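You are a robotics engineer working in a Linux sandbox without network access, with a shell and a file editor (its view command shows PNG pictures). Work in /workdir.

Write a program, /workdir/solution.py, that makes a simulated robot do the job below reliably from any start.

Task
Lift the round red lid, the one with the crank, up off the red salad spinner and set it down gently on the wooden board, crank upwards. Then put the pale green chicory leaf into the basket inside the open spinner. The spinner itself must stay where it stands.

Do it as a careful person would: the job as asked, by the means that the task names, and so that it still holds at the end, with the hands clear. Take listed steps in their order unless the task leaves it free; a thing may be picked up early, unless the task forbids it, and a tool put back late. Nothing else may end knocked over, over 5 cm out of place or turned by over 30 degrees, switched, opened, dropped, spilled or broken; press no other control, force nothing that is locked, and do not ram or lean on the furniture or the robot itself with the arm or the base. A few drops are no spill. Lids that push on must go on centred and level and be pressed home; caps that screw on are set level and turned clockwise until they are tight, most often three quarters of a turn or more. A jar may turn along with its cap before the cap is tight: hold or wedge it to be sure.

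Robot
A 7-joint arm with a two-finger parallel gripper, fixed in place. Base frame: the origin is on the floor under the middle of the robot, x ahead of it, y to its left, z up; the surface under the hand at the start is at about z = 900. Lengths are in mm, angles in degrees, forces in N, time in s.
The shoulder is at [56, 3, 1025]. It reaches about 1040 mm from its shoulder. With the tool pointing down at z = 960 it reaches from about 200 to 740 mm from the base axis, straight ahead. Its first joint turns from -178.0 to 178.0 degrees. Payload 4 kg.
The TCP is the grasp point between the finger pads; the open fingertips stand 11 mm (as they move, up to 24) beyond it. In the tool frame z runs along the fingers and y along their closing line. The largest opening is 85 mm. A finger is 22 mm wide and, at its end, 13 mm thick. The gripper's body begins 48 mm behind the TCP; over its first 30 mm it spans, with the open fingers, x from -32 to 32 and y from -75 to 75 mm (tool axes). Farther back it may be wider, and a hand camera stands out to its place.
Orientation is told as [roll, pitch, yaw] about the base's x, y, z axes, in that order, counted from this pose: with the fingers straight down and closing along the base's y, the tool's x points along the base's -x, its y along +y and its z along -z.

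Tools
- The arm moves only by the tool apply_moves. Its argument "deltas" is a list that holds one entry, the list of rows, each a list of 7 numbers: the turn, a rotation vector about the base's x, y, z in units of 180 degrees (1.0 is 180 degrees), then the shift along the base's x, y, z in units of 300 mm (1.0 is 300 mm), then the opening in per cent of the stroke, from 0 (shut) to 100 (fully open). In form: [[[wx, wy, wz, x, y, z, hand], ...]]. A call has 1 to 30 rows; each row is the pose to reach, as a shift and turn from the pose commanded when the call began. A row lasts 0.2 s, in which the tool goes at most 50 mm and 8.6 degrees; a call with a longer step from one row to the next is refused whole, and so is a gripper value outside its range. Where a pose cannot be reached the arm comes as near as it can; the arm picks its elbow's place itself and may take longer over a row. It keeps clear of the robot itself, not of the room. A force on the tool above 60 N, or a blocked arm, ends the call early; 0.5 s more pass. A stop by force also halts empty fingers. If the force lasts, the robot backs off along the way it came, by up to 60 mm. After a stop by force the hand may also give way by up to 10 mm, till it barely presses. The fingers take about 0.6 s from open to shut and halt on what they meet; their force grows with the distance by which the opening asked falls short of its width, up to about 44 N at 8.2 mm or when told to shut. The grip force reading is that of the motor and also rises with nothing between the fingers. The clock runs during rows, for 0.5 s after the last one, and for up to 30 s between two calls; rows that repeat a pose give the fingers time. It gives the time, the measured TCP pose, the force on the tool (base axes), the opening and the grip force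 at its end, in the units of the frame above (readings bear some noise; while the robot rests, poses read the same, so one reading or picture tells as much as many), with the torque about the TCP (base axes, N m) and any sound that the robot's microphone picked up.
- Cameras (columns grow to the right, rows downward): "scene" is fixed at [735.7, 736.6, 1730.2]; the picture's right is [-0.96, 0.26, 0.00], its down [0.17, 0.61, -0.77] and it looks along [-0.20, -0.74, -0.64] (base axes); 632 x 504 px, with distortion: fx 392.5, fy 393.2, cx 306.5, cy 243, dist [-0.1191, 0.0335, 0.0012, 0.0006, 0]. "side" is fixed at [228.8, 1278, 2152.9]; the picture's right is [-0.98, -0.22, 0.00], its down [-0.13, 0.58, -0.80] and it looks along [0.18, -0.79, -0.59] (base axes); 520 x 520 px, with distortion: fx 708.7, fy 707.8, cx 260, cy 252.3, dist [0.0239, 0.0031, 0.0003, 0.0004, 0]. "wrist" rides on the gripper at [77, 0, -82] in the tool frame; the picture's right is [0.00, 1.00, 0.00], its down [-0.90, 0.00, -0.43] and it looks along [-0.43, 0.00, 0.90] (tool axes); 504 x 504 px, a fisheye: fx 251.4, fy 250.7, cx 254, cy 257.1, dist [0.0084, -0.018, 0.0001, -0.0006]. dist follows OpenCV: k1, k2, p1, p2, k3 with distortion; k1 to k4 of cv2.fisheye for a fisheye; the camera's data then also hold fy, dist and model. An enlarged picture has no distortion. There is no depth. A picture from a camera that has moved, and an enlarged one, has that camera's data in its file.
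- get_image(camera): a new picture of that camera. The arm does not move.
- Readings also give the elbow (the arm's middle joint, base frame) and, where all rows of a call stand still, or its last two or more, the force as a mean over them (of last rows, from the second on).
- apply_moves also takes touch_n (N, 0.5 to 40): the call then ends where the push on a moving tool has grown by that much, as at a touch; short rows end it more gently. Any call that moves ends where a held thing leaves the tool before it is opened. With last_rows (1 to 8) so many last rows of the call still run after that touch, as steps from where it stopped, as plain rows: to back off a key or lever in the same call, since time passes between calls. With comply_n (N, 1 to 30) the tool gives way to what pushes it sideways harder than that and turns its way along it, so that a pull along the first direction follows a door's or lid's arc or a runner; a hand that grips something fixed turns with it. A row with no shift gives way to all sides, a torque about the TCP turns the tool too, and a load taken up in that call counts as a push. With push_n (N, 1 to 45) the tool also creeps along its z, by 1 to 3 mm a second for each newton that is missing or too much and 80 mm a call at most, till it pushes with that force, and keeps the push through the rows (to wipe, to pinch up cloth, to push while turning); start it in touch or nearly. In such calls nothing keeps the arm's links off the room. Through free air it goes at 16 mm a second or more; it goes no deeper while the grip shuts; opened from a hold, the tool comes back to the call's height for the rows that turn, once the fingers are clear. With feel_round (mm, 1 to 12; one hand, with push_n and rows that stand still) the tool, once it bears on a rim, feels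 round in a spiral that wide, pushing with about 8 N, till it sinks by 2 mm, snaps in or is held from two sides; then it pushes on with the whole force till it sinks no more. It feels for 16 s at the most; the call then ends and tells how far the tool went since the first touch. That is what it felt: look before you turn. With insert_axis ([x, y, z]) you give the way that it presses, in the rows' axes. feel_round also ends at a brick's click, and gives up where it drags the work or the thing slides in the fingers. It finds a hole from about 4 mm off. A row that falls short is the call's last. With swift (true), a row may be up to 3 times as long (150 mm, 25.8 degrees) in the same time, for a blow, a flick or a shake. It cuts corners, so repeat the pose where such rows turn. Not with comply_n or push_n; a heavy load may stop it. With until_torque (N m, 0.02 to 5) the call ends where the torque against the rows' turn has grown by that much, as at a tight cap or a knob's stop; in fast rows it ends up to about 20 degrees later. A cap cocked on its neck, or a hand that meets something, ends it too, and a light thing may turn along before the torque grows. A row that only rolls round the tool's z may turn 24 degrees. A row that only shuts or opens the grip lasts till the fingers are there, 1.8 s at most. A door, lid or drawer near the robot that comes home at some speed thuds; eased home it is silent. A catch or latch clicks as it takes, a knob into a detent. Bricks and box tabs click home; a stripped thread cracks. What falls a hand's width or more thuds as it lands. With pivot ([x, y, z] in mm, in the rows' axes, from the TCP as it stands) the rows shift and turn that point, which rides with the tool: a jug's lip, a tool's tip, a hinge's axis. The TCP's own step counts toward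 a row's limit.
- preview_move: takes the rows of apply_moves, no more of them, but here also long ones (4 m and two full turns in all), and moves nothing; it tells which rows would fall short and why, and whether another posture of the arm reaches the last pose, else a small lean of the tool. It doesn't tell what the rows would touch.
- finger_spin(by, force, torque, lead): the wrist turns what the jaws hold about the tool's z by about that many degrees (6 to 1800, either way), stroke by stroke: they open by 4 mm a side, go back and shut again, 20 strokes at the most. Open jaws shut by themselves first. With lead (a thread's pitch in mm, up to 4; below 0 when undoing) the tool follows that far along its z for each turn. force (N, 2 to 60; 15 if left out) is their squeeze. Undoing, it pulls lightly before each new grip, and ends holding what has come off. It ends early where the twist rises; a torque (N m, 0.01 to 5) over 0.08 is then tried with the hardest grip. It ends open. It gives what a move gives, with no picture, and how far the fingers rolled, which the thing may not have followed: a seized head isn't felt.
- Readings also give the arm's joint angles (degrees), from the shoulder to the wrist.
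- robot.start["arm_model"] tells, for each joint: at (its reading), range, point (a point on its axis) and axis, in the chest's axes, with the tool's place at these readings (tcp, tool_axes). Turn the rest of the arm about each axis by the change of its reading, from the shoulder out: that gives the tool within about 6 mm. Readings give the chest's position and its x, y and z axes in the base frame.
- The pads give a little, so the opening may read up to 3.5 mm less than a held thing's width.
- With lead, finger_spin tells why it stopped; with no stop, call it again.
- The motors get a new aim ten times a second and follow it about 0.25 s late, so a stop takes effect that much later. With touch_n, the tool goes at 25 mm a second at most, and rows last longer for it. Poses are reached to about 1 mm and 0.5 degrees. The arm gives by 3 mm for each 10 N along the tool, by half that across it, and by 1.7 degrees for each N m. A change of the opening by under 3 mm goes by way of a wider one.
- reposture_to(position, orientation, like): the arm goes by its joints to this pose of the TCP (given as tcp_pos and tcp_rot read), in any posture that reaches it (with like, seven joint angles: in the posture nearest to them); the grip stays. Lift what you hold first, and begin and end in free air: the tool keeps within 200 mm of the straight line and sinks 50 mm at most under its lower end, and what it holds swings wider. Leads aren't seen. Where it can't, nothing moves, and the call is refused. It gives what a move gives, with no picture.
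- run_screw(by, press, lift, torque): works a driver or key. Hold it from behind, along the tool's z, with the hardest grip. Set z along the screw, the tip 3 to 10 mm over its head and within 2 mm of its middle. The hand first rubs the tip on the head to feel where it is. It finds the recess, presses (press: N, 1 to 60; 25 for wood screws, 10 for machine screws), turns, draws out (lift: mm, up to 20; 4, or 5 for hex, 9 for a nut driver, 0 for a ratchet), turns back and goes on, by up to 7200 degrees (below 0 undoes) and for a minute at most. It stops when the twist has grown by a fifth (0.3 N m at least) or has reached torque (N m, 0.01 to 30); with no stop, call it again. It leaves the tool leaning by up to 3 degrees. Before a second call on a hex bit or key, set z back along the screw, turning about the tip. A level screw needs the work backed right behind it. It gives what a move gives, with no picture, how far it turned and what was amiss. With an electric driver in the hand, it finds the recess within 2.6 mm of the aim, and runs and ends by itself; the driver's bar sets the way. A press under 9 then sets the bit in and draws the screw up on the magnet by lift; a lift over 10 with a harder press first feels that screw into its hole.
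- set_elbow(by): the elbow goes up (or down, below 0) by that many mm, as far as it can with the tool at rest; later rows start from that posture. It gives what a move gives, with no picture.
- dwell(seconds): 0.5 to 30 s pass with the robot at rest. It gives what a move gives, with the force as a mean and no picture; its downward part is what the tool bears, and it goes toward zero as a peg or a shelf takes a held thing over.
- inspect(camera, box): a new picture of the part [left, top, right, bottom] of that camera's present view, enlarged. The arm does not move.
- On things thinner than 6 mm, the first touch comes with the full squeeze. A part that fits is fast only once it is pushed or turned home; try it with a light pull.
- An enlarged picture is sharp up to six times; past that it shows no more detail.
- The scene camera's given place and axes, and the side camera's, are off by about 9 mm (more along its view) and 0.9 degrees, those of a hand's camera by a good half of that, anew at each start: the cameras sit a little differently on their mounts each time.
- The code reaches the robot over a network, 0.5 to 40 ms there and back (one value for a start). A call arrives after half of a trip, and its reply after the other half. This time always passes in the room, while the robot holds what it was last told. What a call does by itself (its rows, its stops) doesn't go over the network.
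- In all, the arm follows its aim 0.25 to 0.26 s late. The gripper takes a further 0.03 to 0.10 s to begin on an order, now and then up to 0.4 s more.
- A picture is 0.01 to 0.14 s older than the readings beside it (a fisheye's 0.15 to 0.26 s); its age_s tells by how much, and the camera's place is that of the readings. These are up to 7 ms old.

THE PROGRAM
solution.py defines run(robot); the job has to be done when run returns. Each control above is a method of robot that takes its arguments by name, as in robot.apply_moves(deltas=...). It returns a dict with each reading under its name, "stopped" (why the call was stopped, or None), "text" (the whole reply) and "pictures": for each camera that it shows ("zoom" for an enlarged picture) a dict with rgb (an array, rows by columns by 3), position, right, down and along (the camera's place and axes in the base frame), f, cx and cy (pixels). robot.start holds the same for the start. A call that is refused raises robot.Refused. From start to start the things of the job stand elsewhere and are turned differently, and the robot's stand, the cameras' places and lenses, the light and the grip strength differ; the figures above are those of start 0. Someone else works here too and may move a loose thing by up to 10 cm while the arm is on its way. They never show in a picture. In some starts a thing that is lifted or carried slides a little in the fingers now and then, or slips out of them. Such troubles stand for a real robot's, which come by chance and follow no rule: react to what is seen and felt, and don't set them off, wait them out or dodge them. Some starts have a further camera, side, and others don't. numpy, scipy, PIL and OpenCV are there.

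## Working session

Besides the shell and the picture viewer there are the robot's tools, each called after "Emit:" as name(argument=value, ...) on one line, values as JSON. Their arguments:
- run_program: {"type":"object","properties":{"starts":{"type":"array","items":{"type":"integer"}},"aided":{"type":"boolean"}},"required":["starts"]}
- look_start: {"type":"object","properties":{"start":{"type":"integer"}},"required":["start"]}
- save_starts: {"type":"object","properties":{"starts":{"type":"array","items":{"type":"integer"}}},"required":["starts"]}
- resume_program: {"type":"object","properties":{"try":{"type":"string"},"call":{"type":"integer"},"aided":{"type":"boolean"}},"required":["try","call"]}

Start 0 reads:
time_s: 0.0
tcp_pos: [370.4, -51.0, 1129.4]
tcp_rot: [0.0, -0.1, 0.1]
contact_force: [-0.2, -0.4, -0.4]
moment: [-0.02, 0.01, -0.01]
finger_gap: 85.3
finger_force: 0.1
joint angles: [-127.2, -35.9, -64.5, 89.9, -33.2, 104.7, -121.7]
elbow: [205.2, 205.9, 1361.3]
chest position: [-0.1, 0.2, 1025.0]
chest axes: [[1.0, 0.0, 0.0], [0.0, 1.0, 0.0], [0.0, 0.0, 1.0]]
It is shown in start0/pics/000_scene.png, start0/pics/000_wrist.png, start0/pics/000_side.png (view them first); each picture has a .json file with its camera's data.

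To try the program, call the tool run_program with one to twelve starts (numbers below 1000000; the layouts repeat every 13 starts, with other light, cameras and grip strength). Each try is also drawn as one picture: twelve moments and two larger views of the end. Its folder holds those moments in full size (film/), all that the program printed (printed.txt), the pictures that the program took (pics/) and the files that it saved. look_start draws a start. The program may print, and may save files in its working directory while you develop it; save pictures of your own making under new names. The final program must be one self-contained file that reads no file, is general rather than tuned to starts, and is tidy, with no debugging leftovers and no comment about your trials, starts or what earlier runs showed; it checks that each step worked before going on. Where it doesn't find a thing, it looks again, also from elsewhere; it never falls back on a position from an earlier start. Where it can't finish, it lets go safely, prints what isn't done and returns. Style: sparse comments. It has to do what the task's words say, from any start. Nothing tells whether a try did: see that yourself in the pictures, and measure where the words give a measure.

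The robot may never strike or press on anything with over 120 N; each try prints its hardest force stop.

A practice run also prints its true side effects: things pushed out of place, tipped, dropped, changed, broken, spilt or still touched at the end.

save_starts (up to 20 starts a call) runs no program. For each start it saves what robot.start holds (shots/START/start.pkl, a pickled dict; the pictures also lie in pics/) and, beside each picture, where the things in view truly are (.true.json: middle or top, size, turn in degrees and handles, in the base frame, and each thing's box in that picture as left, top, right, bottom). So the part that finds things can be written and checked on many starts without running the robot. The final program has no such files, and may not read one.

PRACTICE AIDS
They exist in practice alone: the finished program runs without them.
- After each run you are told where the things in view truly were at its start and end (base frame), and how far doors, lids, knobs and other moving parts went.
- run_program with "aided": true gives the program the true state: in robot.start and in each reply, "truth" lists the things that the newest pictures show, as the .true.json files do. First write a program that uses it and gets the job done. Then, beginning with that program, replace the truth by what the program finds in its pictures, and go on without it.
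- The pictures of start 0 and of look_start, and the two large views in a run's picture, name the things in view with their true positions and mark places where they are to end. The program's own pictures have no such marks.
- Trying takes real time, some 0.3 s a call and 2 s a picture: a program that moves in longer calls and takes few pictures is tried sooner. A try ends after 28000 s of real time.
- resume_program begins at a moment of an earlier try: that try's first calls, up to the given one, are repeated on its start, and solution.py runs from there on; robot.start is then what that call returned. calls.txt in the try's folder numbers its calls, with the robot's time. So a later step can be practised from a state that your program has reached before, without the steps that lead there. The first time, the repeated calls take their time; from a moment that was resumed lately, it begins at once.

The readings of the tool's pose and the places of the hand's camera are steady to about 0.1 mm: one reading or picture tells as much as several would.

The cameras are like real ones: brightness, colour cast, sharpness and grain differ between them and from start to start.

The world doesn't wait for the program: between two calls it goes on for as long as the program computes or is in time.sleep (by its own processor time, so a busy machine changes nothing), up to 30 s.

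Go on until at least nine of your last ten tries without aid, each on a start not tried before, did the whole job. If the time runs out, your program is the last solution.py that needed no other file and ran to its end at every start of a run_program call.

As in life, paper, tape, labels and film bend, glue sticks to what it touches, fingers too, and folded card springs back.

```bash
cd /workdir; ls -laR . | head -50; for f in start0/pics/*.json; do echo $f; cat $f; echo; done; nproc; free -g; python3 -c "import cv2, numpy, scipy; print(cv2.__version__, numpy.__version__, scipy.__version__)"; pip list 2>/dev/null
```

```text
.:
total 16
drwxr-xr-x  4 agent agent 4096 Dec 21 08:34 .
drwxr-xr-x 22 root  root  4096 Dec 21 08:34 ..
drwxr-xr-x  2 agent agent 4096 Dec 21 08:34 pics
drwxr-xr-x  3 agent agent 4096 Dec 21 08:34 start0

./pics:
total 8
drwxr-xr-x 2 agent agent 4096 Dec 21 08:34 .
drwxr-xr-x 4 agent agent 4096 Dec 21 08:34 ..

./start0:
total 12
drwxr-xr-x 3 agent agent 4096 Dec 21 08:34 .
drwxr-xr-x 4 agent agent 4096 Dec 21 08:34 ..
drwxr-xr-x 2 agent agent 4096 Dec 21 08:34 pics

./start0/pics:
total 1236
drwxr-xr-x 2 agent agent   4096 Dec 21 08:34 .
drwxr-xr-x 3 agent agent   4096 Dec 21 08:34 ..
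-rw-r--r-- 1 agent agent    271 Jan  1  1970 000_scene.json
-rw-r--r-- 1 agent agent 489648 Jan  1  1970 000_scene.png
-rw-r--r-- 1 agent agent    274 Jan  1  1970 000_side.json
-rw-r--r-- 1 agent agent 409030 Jan  1  1970 000_side.png
-rw-r--r-- 1 agent agent    270 Jan  1  1970 000_wrist.json
-rw-r--r-- 1 agent agent 340885 Jan  1  1970 000_wrist.png
start0/pics/000_scene.json
{"position": [735.7, 736.6, 1730.2], "right": [-0.9644, 0.2645, 0.0], "down": [0.168, 0.6124, -0.7725], "along": [-0.2043, -0.745, -0.635], "f": 392.5, "cx": 306.5, "cy": 243.0, "fy": 393.2, "dist": [-0.1191, 0.0335, 0.0012, 0.0006, 0], "model": "radial", "age_s": 0.083}
start0/pics/000_side.json
{"position": [228.8, 1278.0, 2152.9], "right": [-0.9758, -0.2185, 0.0], "down": [-0.1297, 0.5795, -0.8046], "along": [0.1758, -0.7852, -0.5938], "f": 708.7, "cx": 260.0, "cy": 252.3, "fy": 707.8, "dist": [0.0239, 0.0031, 0.0003, 0.0004, 0], "model": "radial", "age_s": 0.09}
start0/pics/000_wrist.json
{"position": [292.6, -50.4, 1211.2], "right": [-0.0004, 1.0, -0.0012], "down": [0.9025, 0.0009, 0.4306], "along": [0.4306, -0.001, -0.9025], "f": 251.4, "cx": 254.0, "cy": 257.1, "fy": 250.7, "dist": [0.0084, -0.018, 0.0001, -0.0006], "model": "fisheye", "age_s": 0.218}
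2
               total        used        free      shared  buff/cache   available
Mem:               3           0           3           0           0           3
Swap:              0           0           0
4.12.0 2.3.5 1.16.1
```

View /workdir/start0/pics/000_scene.png

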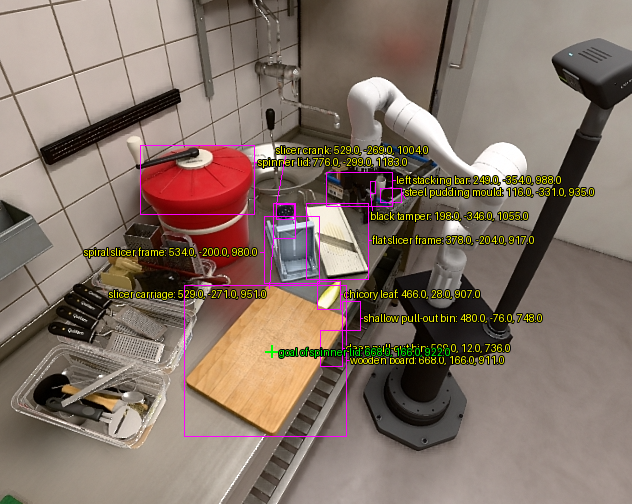

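View /workdir/start0/pics/000_wrist.png

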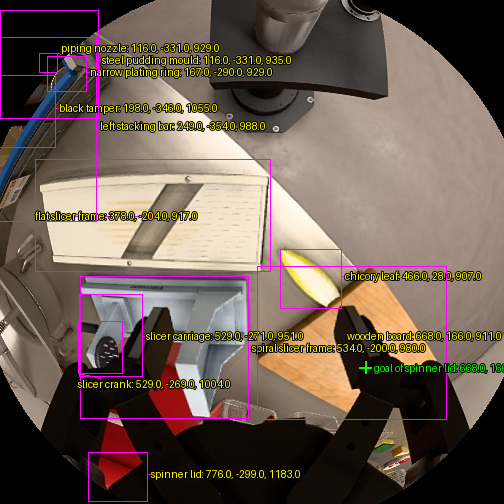

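View /workdir/start0/pics/000_side.png

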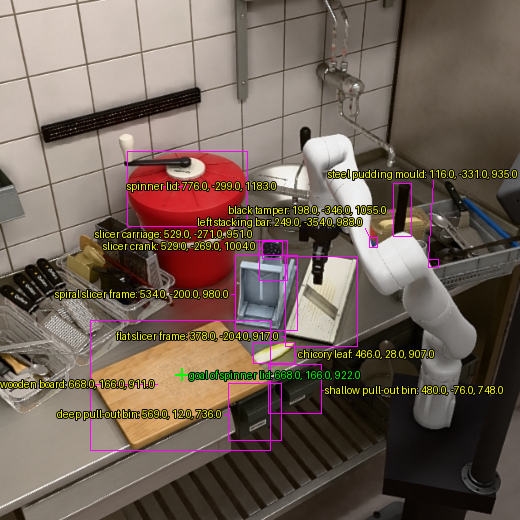

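Emit:
save_starts(starts=[0,1,2,3,4,5,6,7,8,9,10,11,12,13,14,15,16,17,18,19])

```text
shots/0: start.pkl, pics/000_scene.true.json, pics/000_wrist.true.json, pics/000_side.true.json
shots/1: start.pkl, pics/000_scene.true.json, pics/000_wrist.true.json, pics/000_side.true.json
shots/2: start.pkl, pics/000_scene.true.json, pics/000_wrist.true.json, pics/000_side.true.json
shots/3: start.pkl, pics/000_scene.true.json, pics/000_wrist.true.json, pics/000_side.true.json
shots/4: start.pkl, pics/000_scene.true.json, pics/000_wrist.true.json, pics/000_side.true.json
shots/5: start.pkl, pics/000_scene.true.json, pics/000_wrist.true.json, pics/000_side.true.json
shots/6: start.pkl, pics/000_scene.true.json, pics/000_wrist.true.json, pics/000_side.true.json
shots/7: start.pkl, pics/000_scene.true.json, pics/000_wrist.true.json, pics/000_side.true.json
shots/8: start.pkl, pics/000_scene.true.json, pics/000_wrist.true.json, pics/000_side.true.json
shots/9: start.pkl, pics/000_scene.true.json, pics/000_wrist.true.json, pics/000_side.true.json
shots/10: start.pkl, pics/000_scene.true.json, pics/000_wrist.true.json, pics/000_side.true.json
shots/11: start.pkl, pics/000_scene.true.json, pics/000_wrist.true.json, pics/000_side.true.json
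shots/12: start.pkl, pics/000_scene.true.json, pics/000_wrist.true.json, pics/000_side.true.json
shots/13: start.pkl, pics/000_scene.true.json, pics/000_wrist.true.json, pics/000_side.true.json
shots/14: start.pkl, pics/000_scene.true.json, pics/000_wrist.true.json, pics/000_side.true.json
shots/15: start.pkl, pics/000_scene.true.json, pics/000_wrist.true.json, pics/000_side.true.json
shots/16: start.pkl, pics/000_scene.true.json, pics/000_wrist.true.json, pics/000_side.true.json
shots/17: start.pkl, pics/000_scene.true.json, pics/000_wrist.true.json, pics/000_side.true.json
shots/18: start.pkl, pics/000_scene.true.json, pics/000_wrist.true.json, pics/000_side.true.json
shots/19: start.pkl, pics/000_scene.true.json, pics/000_wrist.true.json, pics/000_side.true.json
```

```bash
cd /workdir; ls -R shots/0; cat shots/0/pics/000_scene.true.json; echo; python3 -c "
import pickle
s=pickle.load(open('shots/0/start.pkl','rb'))
for k,v in s.items():
    if k=='pictures':
        for c,p in v.items(): print(c,{a:(b if a!='rgb' else b.shape) for a,b in p.items()})
    else: print(k,repr(v))
"
```

```text
shots/0:
pics
start.pkl

shots/0/pics:
000_scene.json
000_scene.png
000_scene.true.json
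000_side.json
000_side.png
000_side.true.json
000_wrist.json
000_wrist.png
000_wrist.true.json
{"time_s": 0.0, "things": [{"name": "spinner lid", "centre": [776.0, -299.0, 1183.0], "size": [326.0, 326.0, 86.0], "yaw": -141.0, "tilt": 0, "foot_top_z": [1140.0, 1226.0], "box": [140, 145, 254, 214]}, {"name": "board", "top": [668.0, 166.0, 922.0], "size": [331.0, 225.0], "yaw": -135.0}, {"name": "chicory leaf", "centre": [466.0, 28.0, 907.0], "size": [120.0, 40.0, 13.0], "yaw": -135.0, "tilt": 1, "foot_top_z": [899.0, 914.0], "box": [317, 281, 340, 309]}, {"name": "flat slicer frame", "centre": [378.0, -204.0, 917.0], "size": [337.0, 128.0, 34.0], "yaw": -94.0, "tilt": 0, "foot_top_z": [900.0, 934.0], "box": [306, 203, 368, 279]}, {"name": "spiral slicer frame", "centre": [534.0, -200.0, 980.0], "size": [275.0, 125.0, 161.0], "yaw": -90.0, "tilt": 0, "foot_top_z": [900.0, 1061.0], "box": [264, 216, 319, 283]}, {"name": "slicer crank", "centre": [529.0, -269.0, 1004.0], "handles": [[529.0, -312.0, 968.0]], "moves": "turns", "axis": [-0.01, -1.0, 0.0], "pivot": [529.0, -262.0, 1018.0], "now": 0.0, "shut_open": [0.0, 360.0], "box": [276, 204, 294, 219]}, {"name": "slicer carriage", "centre": [529.0, -271.0, 951.0], "handles": [[529.0, -267.0, 970.0]], "moves": "slides", "axis": [0.01, 1.0, 0.0], "now": 0.0, "shut_open": [0.0, 95.0], "box": [273, 203, 295, 238]}, {"name": "left stacking bar", "centre": [249.0, -354.0, 988.0], "handles": [[250.0, -354.0, 988.0]], "moves": "turns", "axis": [0.53, -0.85, 0.0], "pivot": [220.0, -373.0, 987.0], "now": -0.0, "shut_open": [0.0, 175.0], "box": [326, 172, 392, 206]}, {"name": "black tamper", "centre": [198.0, -346.0, 1055.0], "size": [60.0, 58.0, 303.0], "yaw": -135.0, "tilt": 0, "foot_top_z": [904.0, 1207.0], "box": [370, 181, 375, 193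]}, {"name": "narrow plating ring", "centre": [167.0, -290.0, 929.0], "size": [42.0, 42.0, 50.0], "yaw": -135.0, "tilt": 0, "foot_top_z": [904.0, 954.0]}, {"name": "shallow pull-out bin", "centre": [480.0, -76.0, 748.0], "handles": [[387.0, 16.0, 772.0]], "moves": "slides", "axis": [-0.71, 0.71, 0.0], "now": 0.0, "shut_open": [0.0, 220.0], "box": [342, 301, 360, 330]}, {"name": "wooden board", "centre": [668.0, 166.0, 911.0], "size": [360.0, 250.0, 22.0], "yaw": -135.0, "tilt": 0, "foot_top_z": [900.0, 922.0], "box": [184, 285, 346, 436]}, {"name": "steel pudding mould", "centre": [116.0, -331.0, 935.0], "size": [79.0, 79.0, 62.0], "yaw": -135.0, "tilt": 0, "foot_top_z": [904.0, 966.0], "box": [380, 188, 401, 202]}, {"name": "piping nozzle", "centre": [116.0, -331.0, 929.0], "size": [24.0, 24.0, 42.0], "yaw": -135.0, "tilt": 0, "foot_top_z": [908.0, 950.0]}, {"name": "deep pull-out bin", "centre": [569.0, 12.0, 736.0], "handles": [[476.0, 105.0, 772.0]], "moves": "slides", "axis": [-0.71, 0.71, 0.0], "now": 0.0, "shut_open": [0.0, 220.0], "box": [320, 330, 342, 366]}]}
stopped None
text 'time_s: 0.0\ntcp_pos: [370.4, -51.0, 1129.4]\ntcp_rot: [0.0, -0.1, 0.1]\ncontact_force: [-0.2, -0.4, -0.4]\nmoment: [-0.02, 0.01, -0.01]\nfinger_gap: 85.3\nfinger_force: 0.1\njoint angles: [-127.2, -35.9, -64.5, 89.9, -33.2, 104.7, -121.7]\nelbow: [205.2, 205.9, 1361.3]\nchest position: [-0.1, 0.2, 1025.0]\nchest axes: [[1.0, 0.0, 0.0], [0.0, 1.0, 0.0], [0.0, 0.0, 1.0]]'
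time_s 0.0
tcp_pos [370.4, -51.0, 1129.4]
tcp_rot [0.0, -0.1, 0.1]
contact_force [-0.2, -0.4, -0.4]
moment [-0.02, 0.01, -0.01]
finger_gap 85.3
finger_force 0.1
joint angles [-127.2, -35.9, -64.5, 89.9, -33.2, 104.7, -121.7]
elbow [205.2, 205.9, 1361.3]
chest position [-0.1, 0.2, 1025.0]
chest axes [[1.0, 0.0, 0.0], [0.0, 1.0, 0.0], [0.0, 0.0, 1.0]]
scene {'position': array([ 735.7,  736.6, 1730.2]), 'right': array([-0.9644,  0.2645,  0.    ]), 'down': array([ 0.168 ,  0.6124, -0.7725]), 'along': array([-0.2043, -0.745 , -0.635 ]), 'f': 392.5, 'cx': 306.5, 'cy': 243.0, 'fy': 393.2, 'dist': array([-0.1191,  0.0335,  0.0012,  0.0006,  0.    ]), 'model': 'radial', 'age_s': 0.083, 'rgb': (504, 632, 3)}
wrist {'position': array([ 292.6,  -50.4, 1211.2]), 'right': array([-4.0e-04,  1.0e+00, -1.2e-03]), 'down': array([9.025e-01, 9.000e-04, 4.306e-01]), 'along': array([ 0.4306, -0.001 , -0.9025]), 'f': 251.4, 'cx': 254.0, 'cy': 257.1, 'fy': 250.7, 'dist': array([ 0.0084, -0.018 ,  0.0001, -0.0006]), 'model': 'fisheye', 'age_s': 0.218, 'rgb': (504, 504, 3)}
side {'position': array([ 228.8, 1278. , 2152.9]), 'right': array([-0.9758, -0.2185,  0.    ]), 'down': array([-0.1297,  0.5795, -0.8046]), 'along': array([ 0.1758, -0.7852, -0.5938]), 'f': 708.7, 'cx': 260.0, 'cy': 252.3, 'fy': 707.8, 'dist': array([0.0239, 0.0031, 0.0003, 0.0004, 0.    ]), 'model': 'radial', 'age_s': 0.09, 'rgb': (520, 520, 3)}
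arm_model {'at': [-127.24, -35.89, -64.54, 89.86, -33.21, 104.67, -121.7], 'range': [[-175.0, 175.0], [-126.0, 126.0], [-175.0, 175.0], [2.0, 145.0], [-175.0, 175.0], [-117.0, 117.0], [-175.0, 175.0]], 'point': [[60.0, 0.0, -128.4], [55.7, 3.3, 0.0], [125.3, 105.3, 170.4], [204.9, 205.5, 337.5], [316.0, 36.2, 387.1], [370.1, -50.9, 414.0], [370.4, -50.9, 246.5]], 'axis': [[0.0, 0.0, 1.0], [0.7961, -0.6052, 0.0], [-0.3548, -0.4667, -0.8101], [0.7849, 0.3221, -0.5293], [-0.5089, 0.8225, -0.254], [0.8503, 0.5263, 0.0006], [-0.0009, 0.0004, 1.0]], 'slides': [False, False, False, False, False, False, False], 'tcp': [370.5, -50.9, 104.5], 'tool_axes': [[-1.0, -0.001, -0.0009], [-0.001, 1.0, -0.0004], [0.0009, -0.0004, -1.0]]}
```

```bash
cd /workdir; cat > summ.py <<'E'
import pickle,json,glob
for s in range(20):
    st=pickle.load(open(f'shots/{s}/start.pkl','rb'))
    T={}
    for f in glob.glob(f'shots/{s}/pics/*.true.json'):
        for t in json.load(open(f))['things']: T[t['name']]=t
    print(s,list(st['pictures']),st['tcp_pos'],st['tcp_rot'],st['chest position'],st['joint angles'], st['pictures']['scene']['position'])
    for n in ['spinner lid','wooden board','chicory leaf']:
        t=T.get(n)
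        print('   ',n,t and (t['centre'],t['size'],t['yaw'],t['tilt'],t['foot_top_z']))
    print('   ',[n for n in T if n not in ['spinner lid','wooden board','chicory leaf','board']])
E
python3 summ.py
python3 -c "
from PIL import Image
for k,rng in enumerate([range(0,6),range(6,12),range(12,18)]):
    W=Image.new('RGB',(632*3,504*2))
    for i,s in enumerate(rng):
        W.paste(Image.open(f'shots/{s}/pics/000_scene.png'),((i%3)*632,(i//3)*504))
    W.save(f'pics/m_scene{k}.png')
"
```

```text
0 ['scene', 'wrist', 'side'] [370.4, -51.0, 1129.4] [0.0, -0.1, 0.1] [-0.1, 0.2, 1025.0] [-127.2, -35.9, -64.5, 89.9, -33.2, 104.7, -121.7] [ 735.7  736.6 1730.2]
    spinner lid ([776.0, -299.0, 1183.0], [326.0, 326.0, 86.0], -141.0, 0, [1140.0, 1226.0])
    wooden board ([668.0, 166.0, 911.0], [360.0, 250.0, 22.0], -135.0, 0, [900.0, 922.0])
    chicory leaf ([466.0, 28.0, 907.0], [120.0, 40.0, 13.0], -135.0, 1, [899.0, 914.0])
    ['flat slicer frame', 'spiral slicer frame', 'slicer crank', 'slicer carriage', 'left stacking bar', 'black tamper', 'narrow plating ring', 'shallow pull-out bin', 'steel pudding mould', 'piping nozzle', 'deep pull-out bin']
1 ['scene', 'wrist', 'side'] [493.1, -76.8, 1129.3] [0.0, 0.0, 0.0] [0.2, -0.1, 1024.9] [7.8, 17.9, 26.8, 71.1, -8.0, 92.8, -162.4] [ 671.3 1258.8 2284.8]
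    spinner lid ([705.0, -299.0, 1183.0], [326.0, 326.0, 86.0], -141.0, 0, [1140.0, 1226.0])
    wooden board ([597.0, 166.0, 911.0], [360.0, 250.0, 22.0], -135.0, 0, [900.0, 922.0])
    chicory leaf ([395.0, 28.0, 907.0], [120.0, 40.0, 13.0], -135.0, 1, [899.0, 914.0])
    ['spiral slicer frame', 'slicer crank', 'slicer carriage', 'flat slicer frame', 'handled box grater', 'salad spinner', 'worn spatula', 'spinner crank', 'black scoop', 'shallow pull-out bin', 'deep pull-out bin', 'cream spatula']
2 ['scene', 'wrist', 'side'] [372.0, -36.5, 1129.6] [0.0, 0.0, 0.0] [0.1, 0.1, 1024.8] [-72.7, 30.5, -106.1, 89.8, 29.5, 98.2, 148.8] [ 704.5  785.  1701. ]
    spinner lid ([740.0, -264.0, 1183.0], [326.0, 326.0, 86.0], -141.0, 0, [1140.0, 1226.0])
    wooden board ([632.0, 201.0, 911.0], [360.0, 250.0, 22.0], -135.0, 0, [900.0, 922.0])
    chicory leaf ([431.0, 63.0, 907.0], [120.0, 40.0, 13.0], -135.0, 1, [899.0, 914.0])
    ['flat slicer frame', 'spiral slicer frame', 'slicer crank', 'slicer carriage', 'left stacking bar', 'black tamper', 'narrow plating ring', 'shallow pull-out bin', 'deep pull-out bin', 'red nozzle case', 'steel pudding mould', 'piping nozzle']
3 ['scene', 'wrist', 'side'] [370.1, -51.1, 1129.3] [0.0, 0.0, 0.0] [-0.1, -0.1, 1024.8] [62.0, 31.4, 116.8, 92.8, -28.3, 101.2, -127.3] [1057.4  537.9 1849.1]
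    spinner lid ([776.0, -299.0, 1183.0], [326.0, 326.0, 86.0], -141.0, 0, [1140.0, 1226.0])
    wooden board ([668.0, 166.0, 911.0], [360.0, 250.0, 22.0], -135.0, 0, [900.0, 922.0])
    chicory leaf ([466.0, 28.0, 907.0], [120.0, 40.0, 13.0], -135.0, 1, [899.0, 914.0])
    ['flat slicer frame', 'spiral slicer frame', 'slicer crank', 'slicer carriage', 'left stacking bar', 'black tamper', 'narrow plating ring', 'shallow pull-out bin', 'steel pudding mould', 'piping nozzle', 'red nozzle case', 'deep pull-out bin']
4 ['scene', 'wrist', 'side'] [492.9, -76.4, 1129.2] [0.0, 0.0, 0.0] [-0.0, -0.0, 1024.9] [7.8, 17.9, 27.0, 71.1, -8.0, 92.8, -162.4] [1179.6  747.8 2061.7]
    spinner lid ([705.0, -299.0, 1183.0], [326.0, 326.0, 86.0], -141.0, 0, [1140.0, 1226.0])
    wooden board ([597.0, 166.0, 911.0], [360.0, 250.0, 22.0], -135.0, 0, [900.0, 922.0])
    chicory leaf ([395.0, 28.0, 907.0], [120.0, 40.0, 13.0], -135.0, 1, [899.0, 914.0])
    ['spiral slicer frame', 'slicer crank', 'slicer carriage', 'flat slicer frame', 'handled box grater', 'salad spinner', 'worn spatula', 'spinner crank', 'black scoop', 'shallow pull-out bin', 'deep pull-out bin', 'cream spatula']
5 ['scene', 'wrist', 'side'] [371.9, -36.4, 1129.1] [0.0, 0.0, 0.0] [-0.1, -0.1, 1024.9] [-4.7, -0.1, 2.2, 91.3, 0.0, 88.8, -173.1] [ 578.3 1063.9 1911.2]
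    spinner lid ([740.0, -264.0, 1183.0], [326.0, 326.0, 86.0], -141.0, 0, [1140.0, 1226.0])
    wooden board ([632.0, 201.0, 911.0], [360.0, 250.0, 22.0], -135.0, 0, [900.0, 922.0])
    chicory leaf ([431.0, 63.0, 907.0], [120.0, 40.0, 13.0], -135.0, 1, [899.0, 914.0])
    ['flat slicer frame', 'spiral slicer frame', 'slicer crank', 'slicer carriage', 'left stacking bar', 'black tamper', 'narrow plating ring', 'shallow pull-out bin', 'deep pull-out bin', 'red nozzle case', 'steel pudding mould', 'piping nozzle']
6 ['scene', 'wrist', 'side'] [493.0, -76.6, 1129.2] [-0.1, 0.0, 0.0] [-0.1, -0.1, 1024.9] [9.2, 18.0, 28.9, 71.2, -8.5, 92.8, -161.9] [ 918.1  666.8 1750. ]
    spinner lid ([705.0, -299.0, 1183.0], [326.0, 326.0, 86.0], -141.0, 0, [1140.0, 1226.0])
    wooden board ([597.0, 166.0, 911.0], [360.0, 250.0, 22.0], -135.0, 0, [900.0, 922.0])
    chicory leaf ([395.0, 28.0, 907.0], [120.0, 40.0, 13.0], -135.0, 1, [899.0, 914.0])
    ['spiral slicer frame', 'slicer crank', 'slicer carriage', 'flat slicer frame', 'handled box grater', 'salad spinner', 'worn spatula', 'spinner crank', 'black scoop', 'shallow pull-out bin', 'deep pull-out bin', 'cream spatula']
7 ['scene', 'wrist', 'side'] [371.7, -36.5, 1129.2] [0.0, 0.0, 0.0] [0.0, -0.1, 1024.9] [-4.7, -0.1, 2.2, 91.3, 0.0, 88.8, -173.1] [ 968.3  678.1 1763. ]
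    spinner lid ([740.0, -264.0, 1183.0], [326.0, 326.0, 86.0], -141.0, 0, [1140.0, 1226.0])
    wooden board ([632.0, 201.0, 911.0], [360.0, 250.0, 22.0], -135.0, 0, [900.0, 922.0])
    chicory leaf ([431.0, 63.0, 907.0], [120.0, 40.0, 13.0], -135.0, 1, [899.0, 914.0])
    ['flat slicer frame', 'spiral slicer frame', 'slicer crank', 'slicer carriage', 'left stacking bar', 'black tamper', 'narrow plating ring', 'shallow pull-out bin', 'deep pull-out bin', 'red nozzle case', 'steel pudding mould']
8 ['scene', 'wrist', 'side'] [493.1, -76.6, 1129.4] [0.0, 0.0, 0.0] [0.0, 0.1, 1024.6] [7.8, 17.9, 26.8, 71.1, -8.0, 92.8, -162.4] [ 880.3  575.8 1866.5]
    spinner lid ([705.0, -299.0, 1183.0], [326.0, 326.0, 86.0], -141.0, 0, [1140.0, 1226.0])
    wooden board ([597.0, 166.0, 911.0], [360.0, 250.0, 22.0], -135.0, 0, [900.0, 922.0])
    chicory leaf ([395.0, 28.0, 907.0], [120.0, 40.0, 13.0], -135.0, 1, [899.0, 914.0])
    ['spiral slicer frame', 'slicer crank', 'slicer carriage', 'flat slicer frame', 'handled box grater', 'salad spinner', 'worn spatula', 'spinner crank', 'black scoop', 'shallow pull-out bin', 'deep pull-out bin', 'cream spatula']
9 ['scene', 'wrist', 'side'] [371.9, -36.4, 1129.3] [0.0, 0.0, 0.0] [-0.1, -0.1, 1024.8] [107.6, -37.9, 63.3, 92.7, 34.4, 103.8, 139.3] [ 269.3 1017.7 1876.1]
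    spinner lid ([740.0, -264.0, 1183.0], [326.0, 326.0, 86.0], -141.0, 0, [1140.0, 1226.0])
    wooden board ([632.0, 201.0, 911.0], [360.0, 250.0, 22.0], -135.0, 0, [900.0, 922.0])
    chicory leaf ([431.0, 63.0, 907.0], [120.0, 40.0, 13.0], -135.0, 1, [899.0, 914.0])
    ['flat slicer frame', 'spiral slicer frame', 'slicer crank', 'slicer carriage', 'left stacking bar', 'black tamper', 'narrow plating ring', 'shallow pull-out bin', 'deep pull-out bin', 'red nozzle case', 'steel pudding mould', 'piping nozzle']
10 ['scene', 'wrist', 'side'] [493.3, -76.6, 1129.2] [0.0, 0.0, 0.0] [-0.1, -0.1, 1024.8] [7.8, 17.9, 27.0, 71.1, -8.0, 92.8, -162.4] [ 375.4 1265.3 2249.7]
    spinner lid ([705.0, -299.0, 1183.0], [326.0, 326.0, 86.0], -141.0, 0, [1140.0, 1226.0])
    wooden board ([597.0, 166.0, 911.0], [360.0, 250.0, 22.0], -135.0, 0, [900.0, 922.0])
    chicory leaf ([395.0, 28.0, 907.0], [120.0, 40.0, 13.0], -135.0, 1, [899.0, 914.0])
    ['spiral slicer frame', 'slicer crank', 'slicer carriage', 'flat slicer frame', 'handled box grater', 'salad spinner', 'worn spatula', 'spinner crank', 'black scoop', 'shallow pull-out bin', 'deep pull-out bin', 'cream spatula']
11 ['scene', 'wrist', 'side'] [372.1, -36.4, 1129.3] [0.0, 0.0, 0.0] [-0.0, 0.1, 1024.8] [107.6, -37.9, 63.3, 92.7, 34.4, 103.8, 139.3] [ 739.8  740.3 1761.9]
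    spinner lid ([740.0, -264.0, 1183.0], [326.0, 326.0, 86.0], -141.0, 0, [1140.0, 1226.0])
    wooden board ([632.0, 201.0, 911.0], [360.0, 250.0, 22.0], -135.0, 0, [900.0, 922.0])
    chicory leaf ([431.0, 63.0, 907.0], [120.0, 40.0, 13.0], -135.0, 1, [899.0, 914.0])
    ['flat slicer frame', 'spiral slicer frame', 'slicer crank', 'slicer carriage', 'left stacking bar', 'black tamper', 'narrow plating ring', 'shallow pull-out bin', 'deep pull-out bin', 'red nozzle case', 'steel pudding mould', 'piping nozzle']
12 ['scene', 'wrist', 'side'] [371.7, -36.6, 1129.4] [0.0, 0.0, 0.0] [-0.1, 0.1, 1024.9] [107.6, -37.9, 63.3, 92.7, 34.4, 103.8, 139.3] [ 458.6 1408.4 2097.5]
    spinner lid ([740.0, -264.0, 1183.0], [326.0, 326.0, 86.0], -141.0, 0, [1140.0, 1226.0])
    wooden board ([632.0, 201.0, 911.0], [360.0, 250.0, 22.0], -135.0, 0, [900.0, 922.0])
    chicory leaf ([431.0, 63.0, 907.0], [120.0, 40.0, 13.0], -135.0, 1, [899.0, 914.0])
    ['flat slicer frame', 'spiral slicer frame', 'slicer crank', 'slicer carriage', 'left stacking bar', 'black tamper', 'narrow plating ring', 'shallow pull-out bin', 'deep pull-out bin', 'red nozzle case', 'steel pudding mould', 'piping nozzle']
13 ['scene', 'wrist', 'side'] [370.5, -50.8, 1129.2] [0.0, -0.1, 0.1] [0.1, -0.2, 1024.9] [-127.2, -35.9, -64.5, 89.9, -33.2, 104.7, -121.7] [  96.4 1328.7 1994.5]
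    spinner lid ([776.0, -299.0, 1183.0], [326.0, 326.0, 86.0], -141.0, 0, [1140.0, 1226.0])
    wooden board ([668.0, 166.0, 911.0], [360.0, 250.0, 22.0], -135.0, 0, [900.0, 922.0])
    chicory leaf ([466.0, 28.0, 907.0], [120.0, 40.0, 13.0], -135.0, 1, [899.0, 914.0])
    ['flat slicer frame', 'spiral slicer frame', 'slicer crank', 'slicer carriage', 'left stacking bar', 'black tamper', 'narrow plating ring', 'shallow pull-out bin', 'steel pudding mould', 'piping nozzle', 'red nozzle case', 'deep pull-out bin']
14 ['scene', 'wrist', 'side'] [493.2, -76.5, 1129.1] [0.0, 0.0, 0.0] [-0.0, -0.3, 1024.8] [9.1, 18.1, 28.9, 71.1, -8.6, 92.9, -161.8] [ 970.   907.9 2008. ]
    spinner lid ([705.0, -299.0, 1183.0], [326.0, 326.0, 86.0], -141.0, 0, [1140.0, 1226.0])
    wooden board ([597.0, 166.0, 911.0], [360.0, 250.0, 22.0], -135.0, 0, [900.0, 922.0])
    chicory leaf ([395.0, 28.0, 907.0], [120.0, 40.0, 13.0], -135.0, 1, [899.0, 914.0])
    ['spiral slicer frame', 'slicer crank', 'slicer carriage', 'flat slicer frame', 'handled box grater', 'salad spinner', 'worn spatula', 'spinner crank', 'black scoop', 'shallow pull-out bin', 'deep pull-out bin', 'cream spatula']
15 ['scene', 'wrist', 'side'] [372.0, -36.4, 1129.4] [0.0, 0.0, 0.0] [0.0, 0.1, 1024.8] [107.6, -37.9, 63.3, 92.7, 34.4, 103.8, 139.3] [ 163.6 1817.  2301.9]
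    spinner lid ([740.0, -264.0, 1183.0], [326.0, 326.0, 86.0], -141.0, 0, [1140.0, 1226.0])
    wooden board ([632.0, 201.0, 911.0], [360.0, 250.0, 22.0], -135.0, 0, [900.0, 922.0])
    chicory leaf ([431.0, 63.0, 907.0], [120.0, 40.0, 13.0], -135.0, 1, [899.0, 914.0])
    ['flat slicer frame', 'spiral slicer frame', 'slicer crank', 'slicer carriage', 'left stacking bar', 'black tamper', 'narrow plating ring', 'shallow pull-out bin', 'deep pull-out bin', 'red nozzle case', 'steel pudding mould', 'piping nozzle']
16 ['scene', 'wrist', 'side'] [370.2, -51.1, 1129.3] [0.0, 0.0, 0.0] [-0.1, 0.0, 1024.7] [62.0, 31.4, 116.8, 92.8, -28.3, 101.2, -127.3] [1716.1  720.9 2315.1]
    spinner lid ([776.0, -299.0, 1183.0], [326.0, 326.0, 86.0], -141.0, 0, [1140.0, 1226.0])
    wooden board ([668.0, 166.0, 911.0], [360.0, 250.0, 22.0], -135.0, 0, [900.0, 922.0])
    chicory leaf ([466.0, 28.0, 907.0], [120.0, 40.0, 13.0], -135.0, 1, [899.0, 914.0])
    ['flat slicer frame', 'spiral slicer frame', 'slicer crank', 'slicer carriage', 'left stacking bar', 'black tamper', 'narrow plating ring', 'shallow pull-out bin', 'steel pudding mould', 'piping nozzle', 'red nozzle case', 'deep pull-out bin']
17 ['scene', 'wrist', 'side'] [493.1, -76.5, 1129.3] [0.0, 0.0, 0.0] [-0.1, 0.0, 1024.8] [7.8, 17.9, 27.0, 71.1, -8.0, 92.8, -162.4] [1032.4  887.8 2002.1]
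    spinner lid ([705.0, -299.0, 1183.0], [326.0, 326.0, 86.0], -141.0, 0, [1140.0, 1226.0])
    wooden board ([597.0, 166.0, 911.0], [360.0, 250.0, 22.0], -135.0, 0, [900.0, 922.0])
    chicory leaf ([395.0, 28.0, 907.0], [120.0, 40.0, 13.0], -135.0, 1, [899.0, 914.0])
    ['spiral slicer frame', 'slicer crank', 'slicer carriage', 'flat slicer frame', 'handled box grater', 'salad spinner', 'worn spatula', 'spinner crank', 'black scoop', 'shallow pull-out bin', 'deep pull-out bin', 'cream spatula']
18 ['scene', 'wrist', 'side'] [372.0, -36.6, 1129.3] [0.0, 0.0, 0.0] [0.0, 0.0, 1024.9] [-4.7, -0.1, 2.2, 91.3, 0.0, 88.8, -173.1] [ 723.1  630.1 1886.5]
    spinner lid ([740.0, -264.0, 1183.0], [326.0, 326.0, 86.0], -141.0, 0, [1140.0, 1226.0])
    wooden board ([632.0, 201.0, 911.0], [360.0, 250.0, 22.0], -135.0, 0, [900.0, 922.0])
    chicory leaf ([431.0, 63.0, 907.0], [120.0, 40.0, 13.0], -135.0, 1, [899.0, 914.0])
    ['flat slicer frame', 'spiral slicer frame', 'slicer crank', 'slicer carriage', 'left stacking bar', 'black tamper', 'narrow plating ring', 'shallow pull-out bin', 'deep pull-out bin', 'red nozzle case', 'steel pudding mould', 'piping nozzle']
19 ['scene', 'wrist', 'side'] [493.0, -76.5, 1129.3] [0.0, 0.0, 0.0] [0.3, 0.1, 1024.7] [9.1, 18.1, 28.9, 71.1, -8.6, 92.9, -161.8] [ 558.1  726.  1746.3]
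    spinner lid ([705.0, -299.0, 1183.0], [326.0, 326.0, 86.0], -141.0, 0, [1140.0, 1226.0])
    wooden board ([597.0, 166.0, 911.0], [360.0, 250.0, 22.0], -135.0, 0, [900.0, 922.0])
    chicory leaf ([395.0, 28.0, 907.0], [120.0, 40.0, 13.0], -135.0, 1, [899.0, 914.0])
    ['spiral slicer frame', 'slicer crank', 'slicer carriage', 'flat slicer frame', 'handled box grater', 'salad spinner', 'worn spatula', 'spinner crank', 'black scoop', 'shallow pull-out bin', 'deep pull-out bin', 'cream spatula']
```

View /workdir/pics/m_scene0.png

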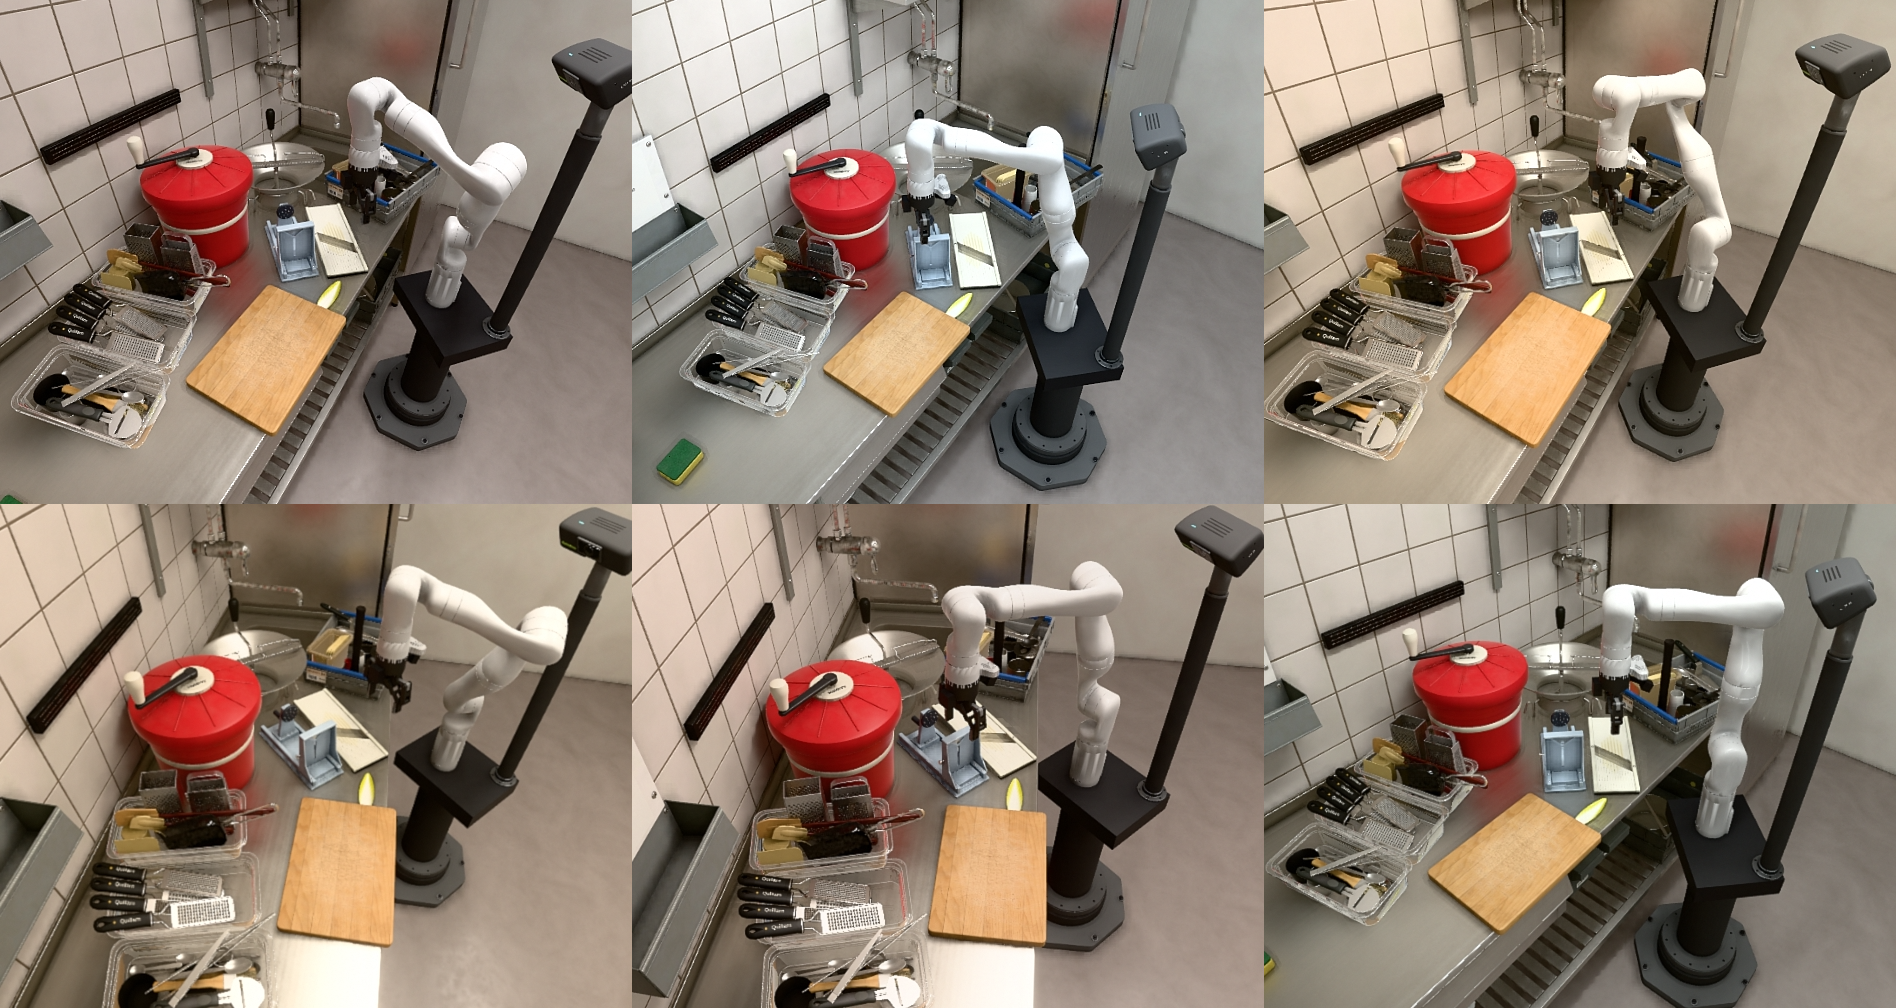

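View /workdir/pics/m_scene1.png

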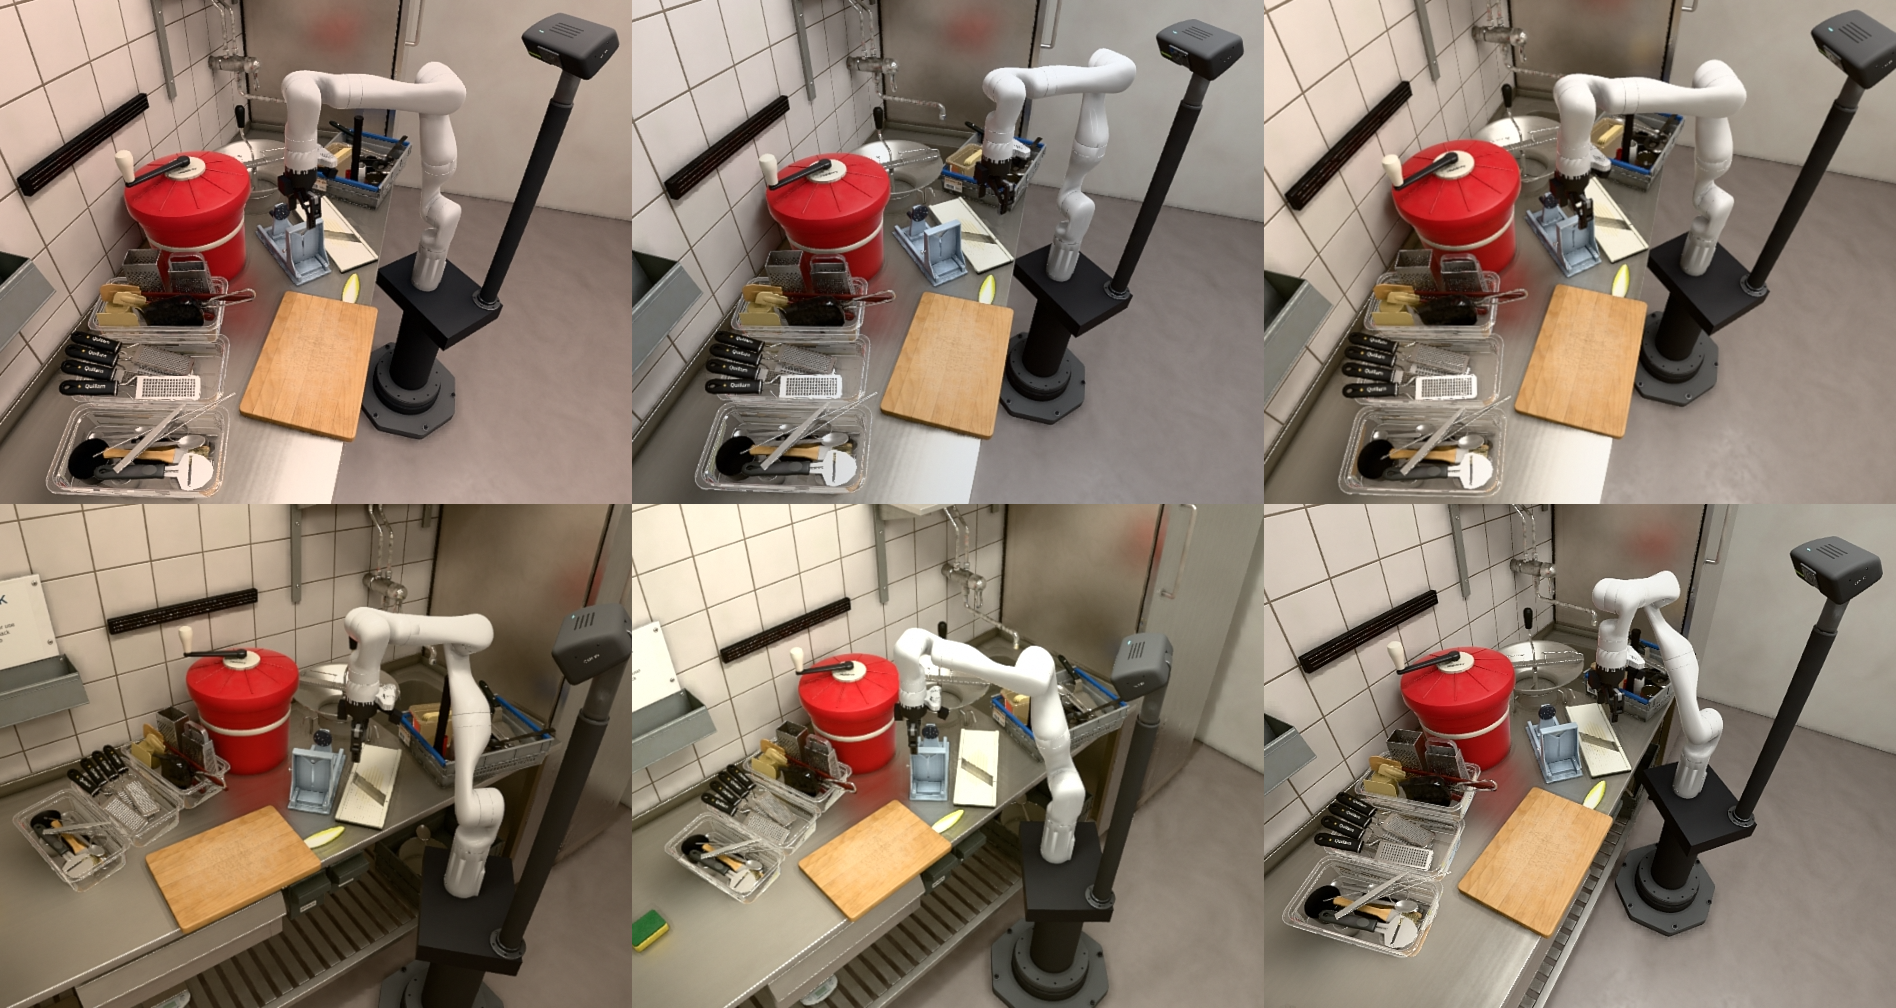

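```bash
cd /workdir; python3 -c "
import json,glob
T={}
for f in glob.glob('shots/1/pics/*.true.json'):
    for t in json.load(open(f))['things']: T[t['name']]=t
for t in T.values(): print(t)
"
cat > solution.py <<'E'
import numpy as np
def run(robot):
    for cam in ('scene','side'):
        for t in robot.start['truth']:
            pass
    print(robot.start['truth'])
    r=robot.inspect(camera='scene',box=[110,120,270,280])
    print(r['text'])
    print({k:v for k,v in r['pictures']['zoom'].items() if k!='rgb'})
    r=robot.inspect(camera='scene',box=[120,120,230,200])
    r=robot.inspect(camera='side',box=[110,120,260,270])
    r=robot.inspect(camera='side',box=[110,120,220,200])
    r=robot.inspect(camera='wrist',box=[260,220,360,320])
    r=robot.inspect(camera='scene',box=[290,260,370,340])
    r=robot.preview_move(deltas=[[[0,0,0,0,0,0.7,100],[0,0,0,(776-370)/300,(-299+51)/300,0.4,100]]])
    print(r)
E
```

```text
{'name': 'spinner lid', 'centre': [705.0, -299.0, 1183.0], 'size': [326.0, 326.0, 86.0], 'yaw': -141.0, 'tilt': 0, 'foot_top_z': [1140.0, 1226.0], 'box': [157, 149, 265, 221]}
{'name': 'board', 'top': [597.0, 166.0, 922.0], 'size': [331.0, 225.0], 'yaw': -135.0}
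{'name': 'chicory leaf', 'centre': [395.0, 28.0, 907.0], 'size': [120.0, 40.0, 13.0], 'yaw': -135.0, 'tilt': 1, 'foot_top_z': [899.0, 914.0], 'box': [313, 293, 340, 317]}
{'name': 'spiral slicer frame', 'centre': [463.0, -200.0, 980.0], 'size': [275.0, 125.0, 161.0], 'yaw': -90.0, 'tilt': 0, 'foot_top_z': [900.0, 1061.0], 'box': [273, 224, 320, 289]}
{'name': 'slicer crank', 'centre': [458.0, -269.0, 1004.0], 'handles': [[458.0, -312.0, 968.0]], 'moves': 'turns', 'axis': [-0.01, -1.0, 0.0], 'pivot': [458.0, -262.0, 1018.0], 'now': 0.0, 'shut_open': [0.0, 360.0], 'box': [297, 214, 302, 226]}
{'name': 'slicer carriage', 'centre': [458.0, -271.0, 951.0], 'handles': [[458.0, -267.0, 970.0]], 'moves': 'slides', 'axis': [0.01, 1.0, 0.0], 'now': 0.0, 'shut_open': [0.0, 95.0], 'box': [281, 225, 303, 237]}
{'name': 'flat slicer frame', 'centre': [307.0, -204.0, 917.0], 'size': [337.0, 128.0, 34.0], 'yaw': -94.0, 'tilt': 0, 'foot_top_z': [900.0, 934.0], 'box': [317, 211, 369, 290]}
{'name': 'handled box grater', 'centre': [785.0, -117.0, 1003.0], 'size': [100.0, 58.0, 199.0], 'yaw': 153.0, 'tilt': 0, 'foot_top_z': [904.0, 1103.0], 'box': [174, 236, 213, 297]}
{'name': 'salad spinner', 'centre': [706.0, -298.0, 1031.0], 'size': [298.0, 291.0, 262.0], 'yaw': -135.0, 'tilt': 0, 'foot_top_z': [900.0, 1162.0], 'box': [168, 201, 259, 272]}
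{'name': 'wooden board', 'centre': [597.0, 166.0, 911.0], 'size': [360.0, 250.0, 22.0], 'yaw': -135.0, 'tilt': 0, 'foot_top_z': [900.0, 922.0], 'box': [191, 291, 338, 417]}
{'name': 'worn spatula', 'centre': [830.0, -105.0, 995.0], 'size': [375.0, 58.0, 9.0], 'yaw': -28.0, 'tilt': 85, 'foot_top_z': [950.0, 1040.0], 'box': [122, 247, 236, 291]}
{'name': 'spinner crank', 'centre': [799.0, -269.0, 1263.0], 'handles': [[845.0, -255.0, 1286.0]], 'moves': 'turns', 'axis': [0.0, 0.0, 1.0], 'pivot': [705.0, -299.0, 1232.0], 'now': -0.0, 'shut_open': [0.0, 360.0], 'box': [151, 148, 214, 178]}
{'name': 'black scoop', 'centre': [798.0, -56.0, 980.0], 'size': [298.0, 100.0, 49.0], 'yaw': -24.0, 'tilt': 93, 'foot_top_z': [897.0, 1063.0], 'box': [144, 270, 236, 302]}
{'name': 'shallow pull-out bin', 'centre': [409.0, -76.0, 748.0], 'handles': [[316.0, 16.0, 772.0]], 'moves': 'slides', 'axis': [-0.71, 0.71, 0.0], 'now': 0.0, 'shut_open': [0.0, 220.0], 'box': [334, 312, 361, 343]}
{'name': 'deep pull-out bin', 'centre': [498.0, 12.0, 736.0], 'handles': [[405.0, 105.0, 772.0]], 'moves': 'slides', 'axis': [-0.71, 0.71, 0.0], 'now': 0.0, 'shut_open': [0.0, 220.0], 'box': [310, 337, 339, 376]}
{'name': 'cream spatula', 'centre': [863.0, -115.0, 961.0], 'size': [250.0, 40.0, 9.0], 'yaw': -26.0, 'tilt': 77, 'foot_top_z': [892.0, 1029.0], 'box': [130, 255, 206, 298]}
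```

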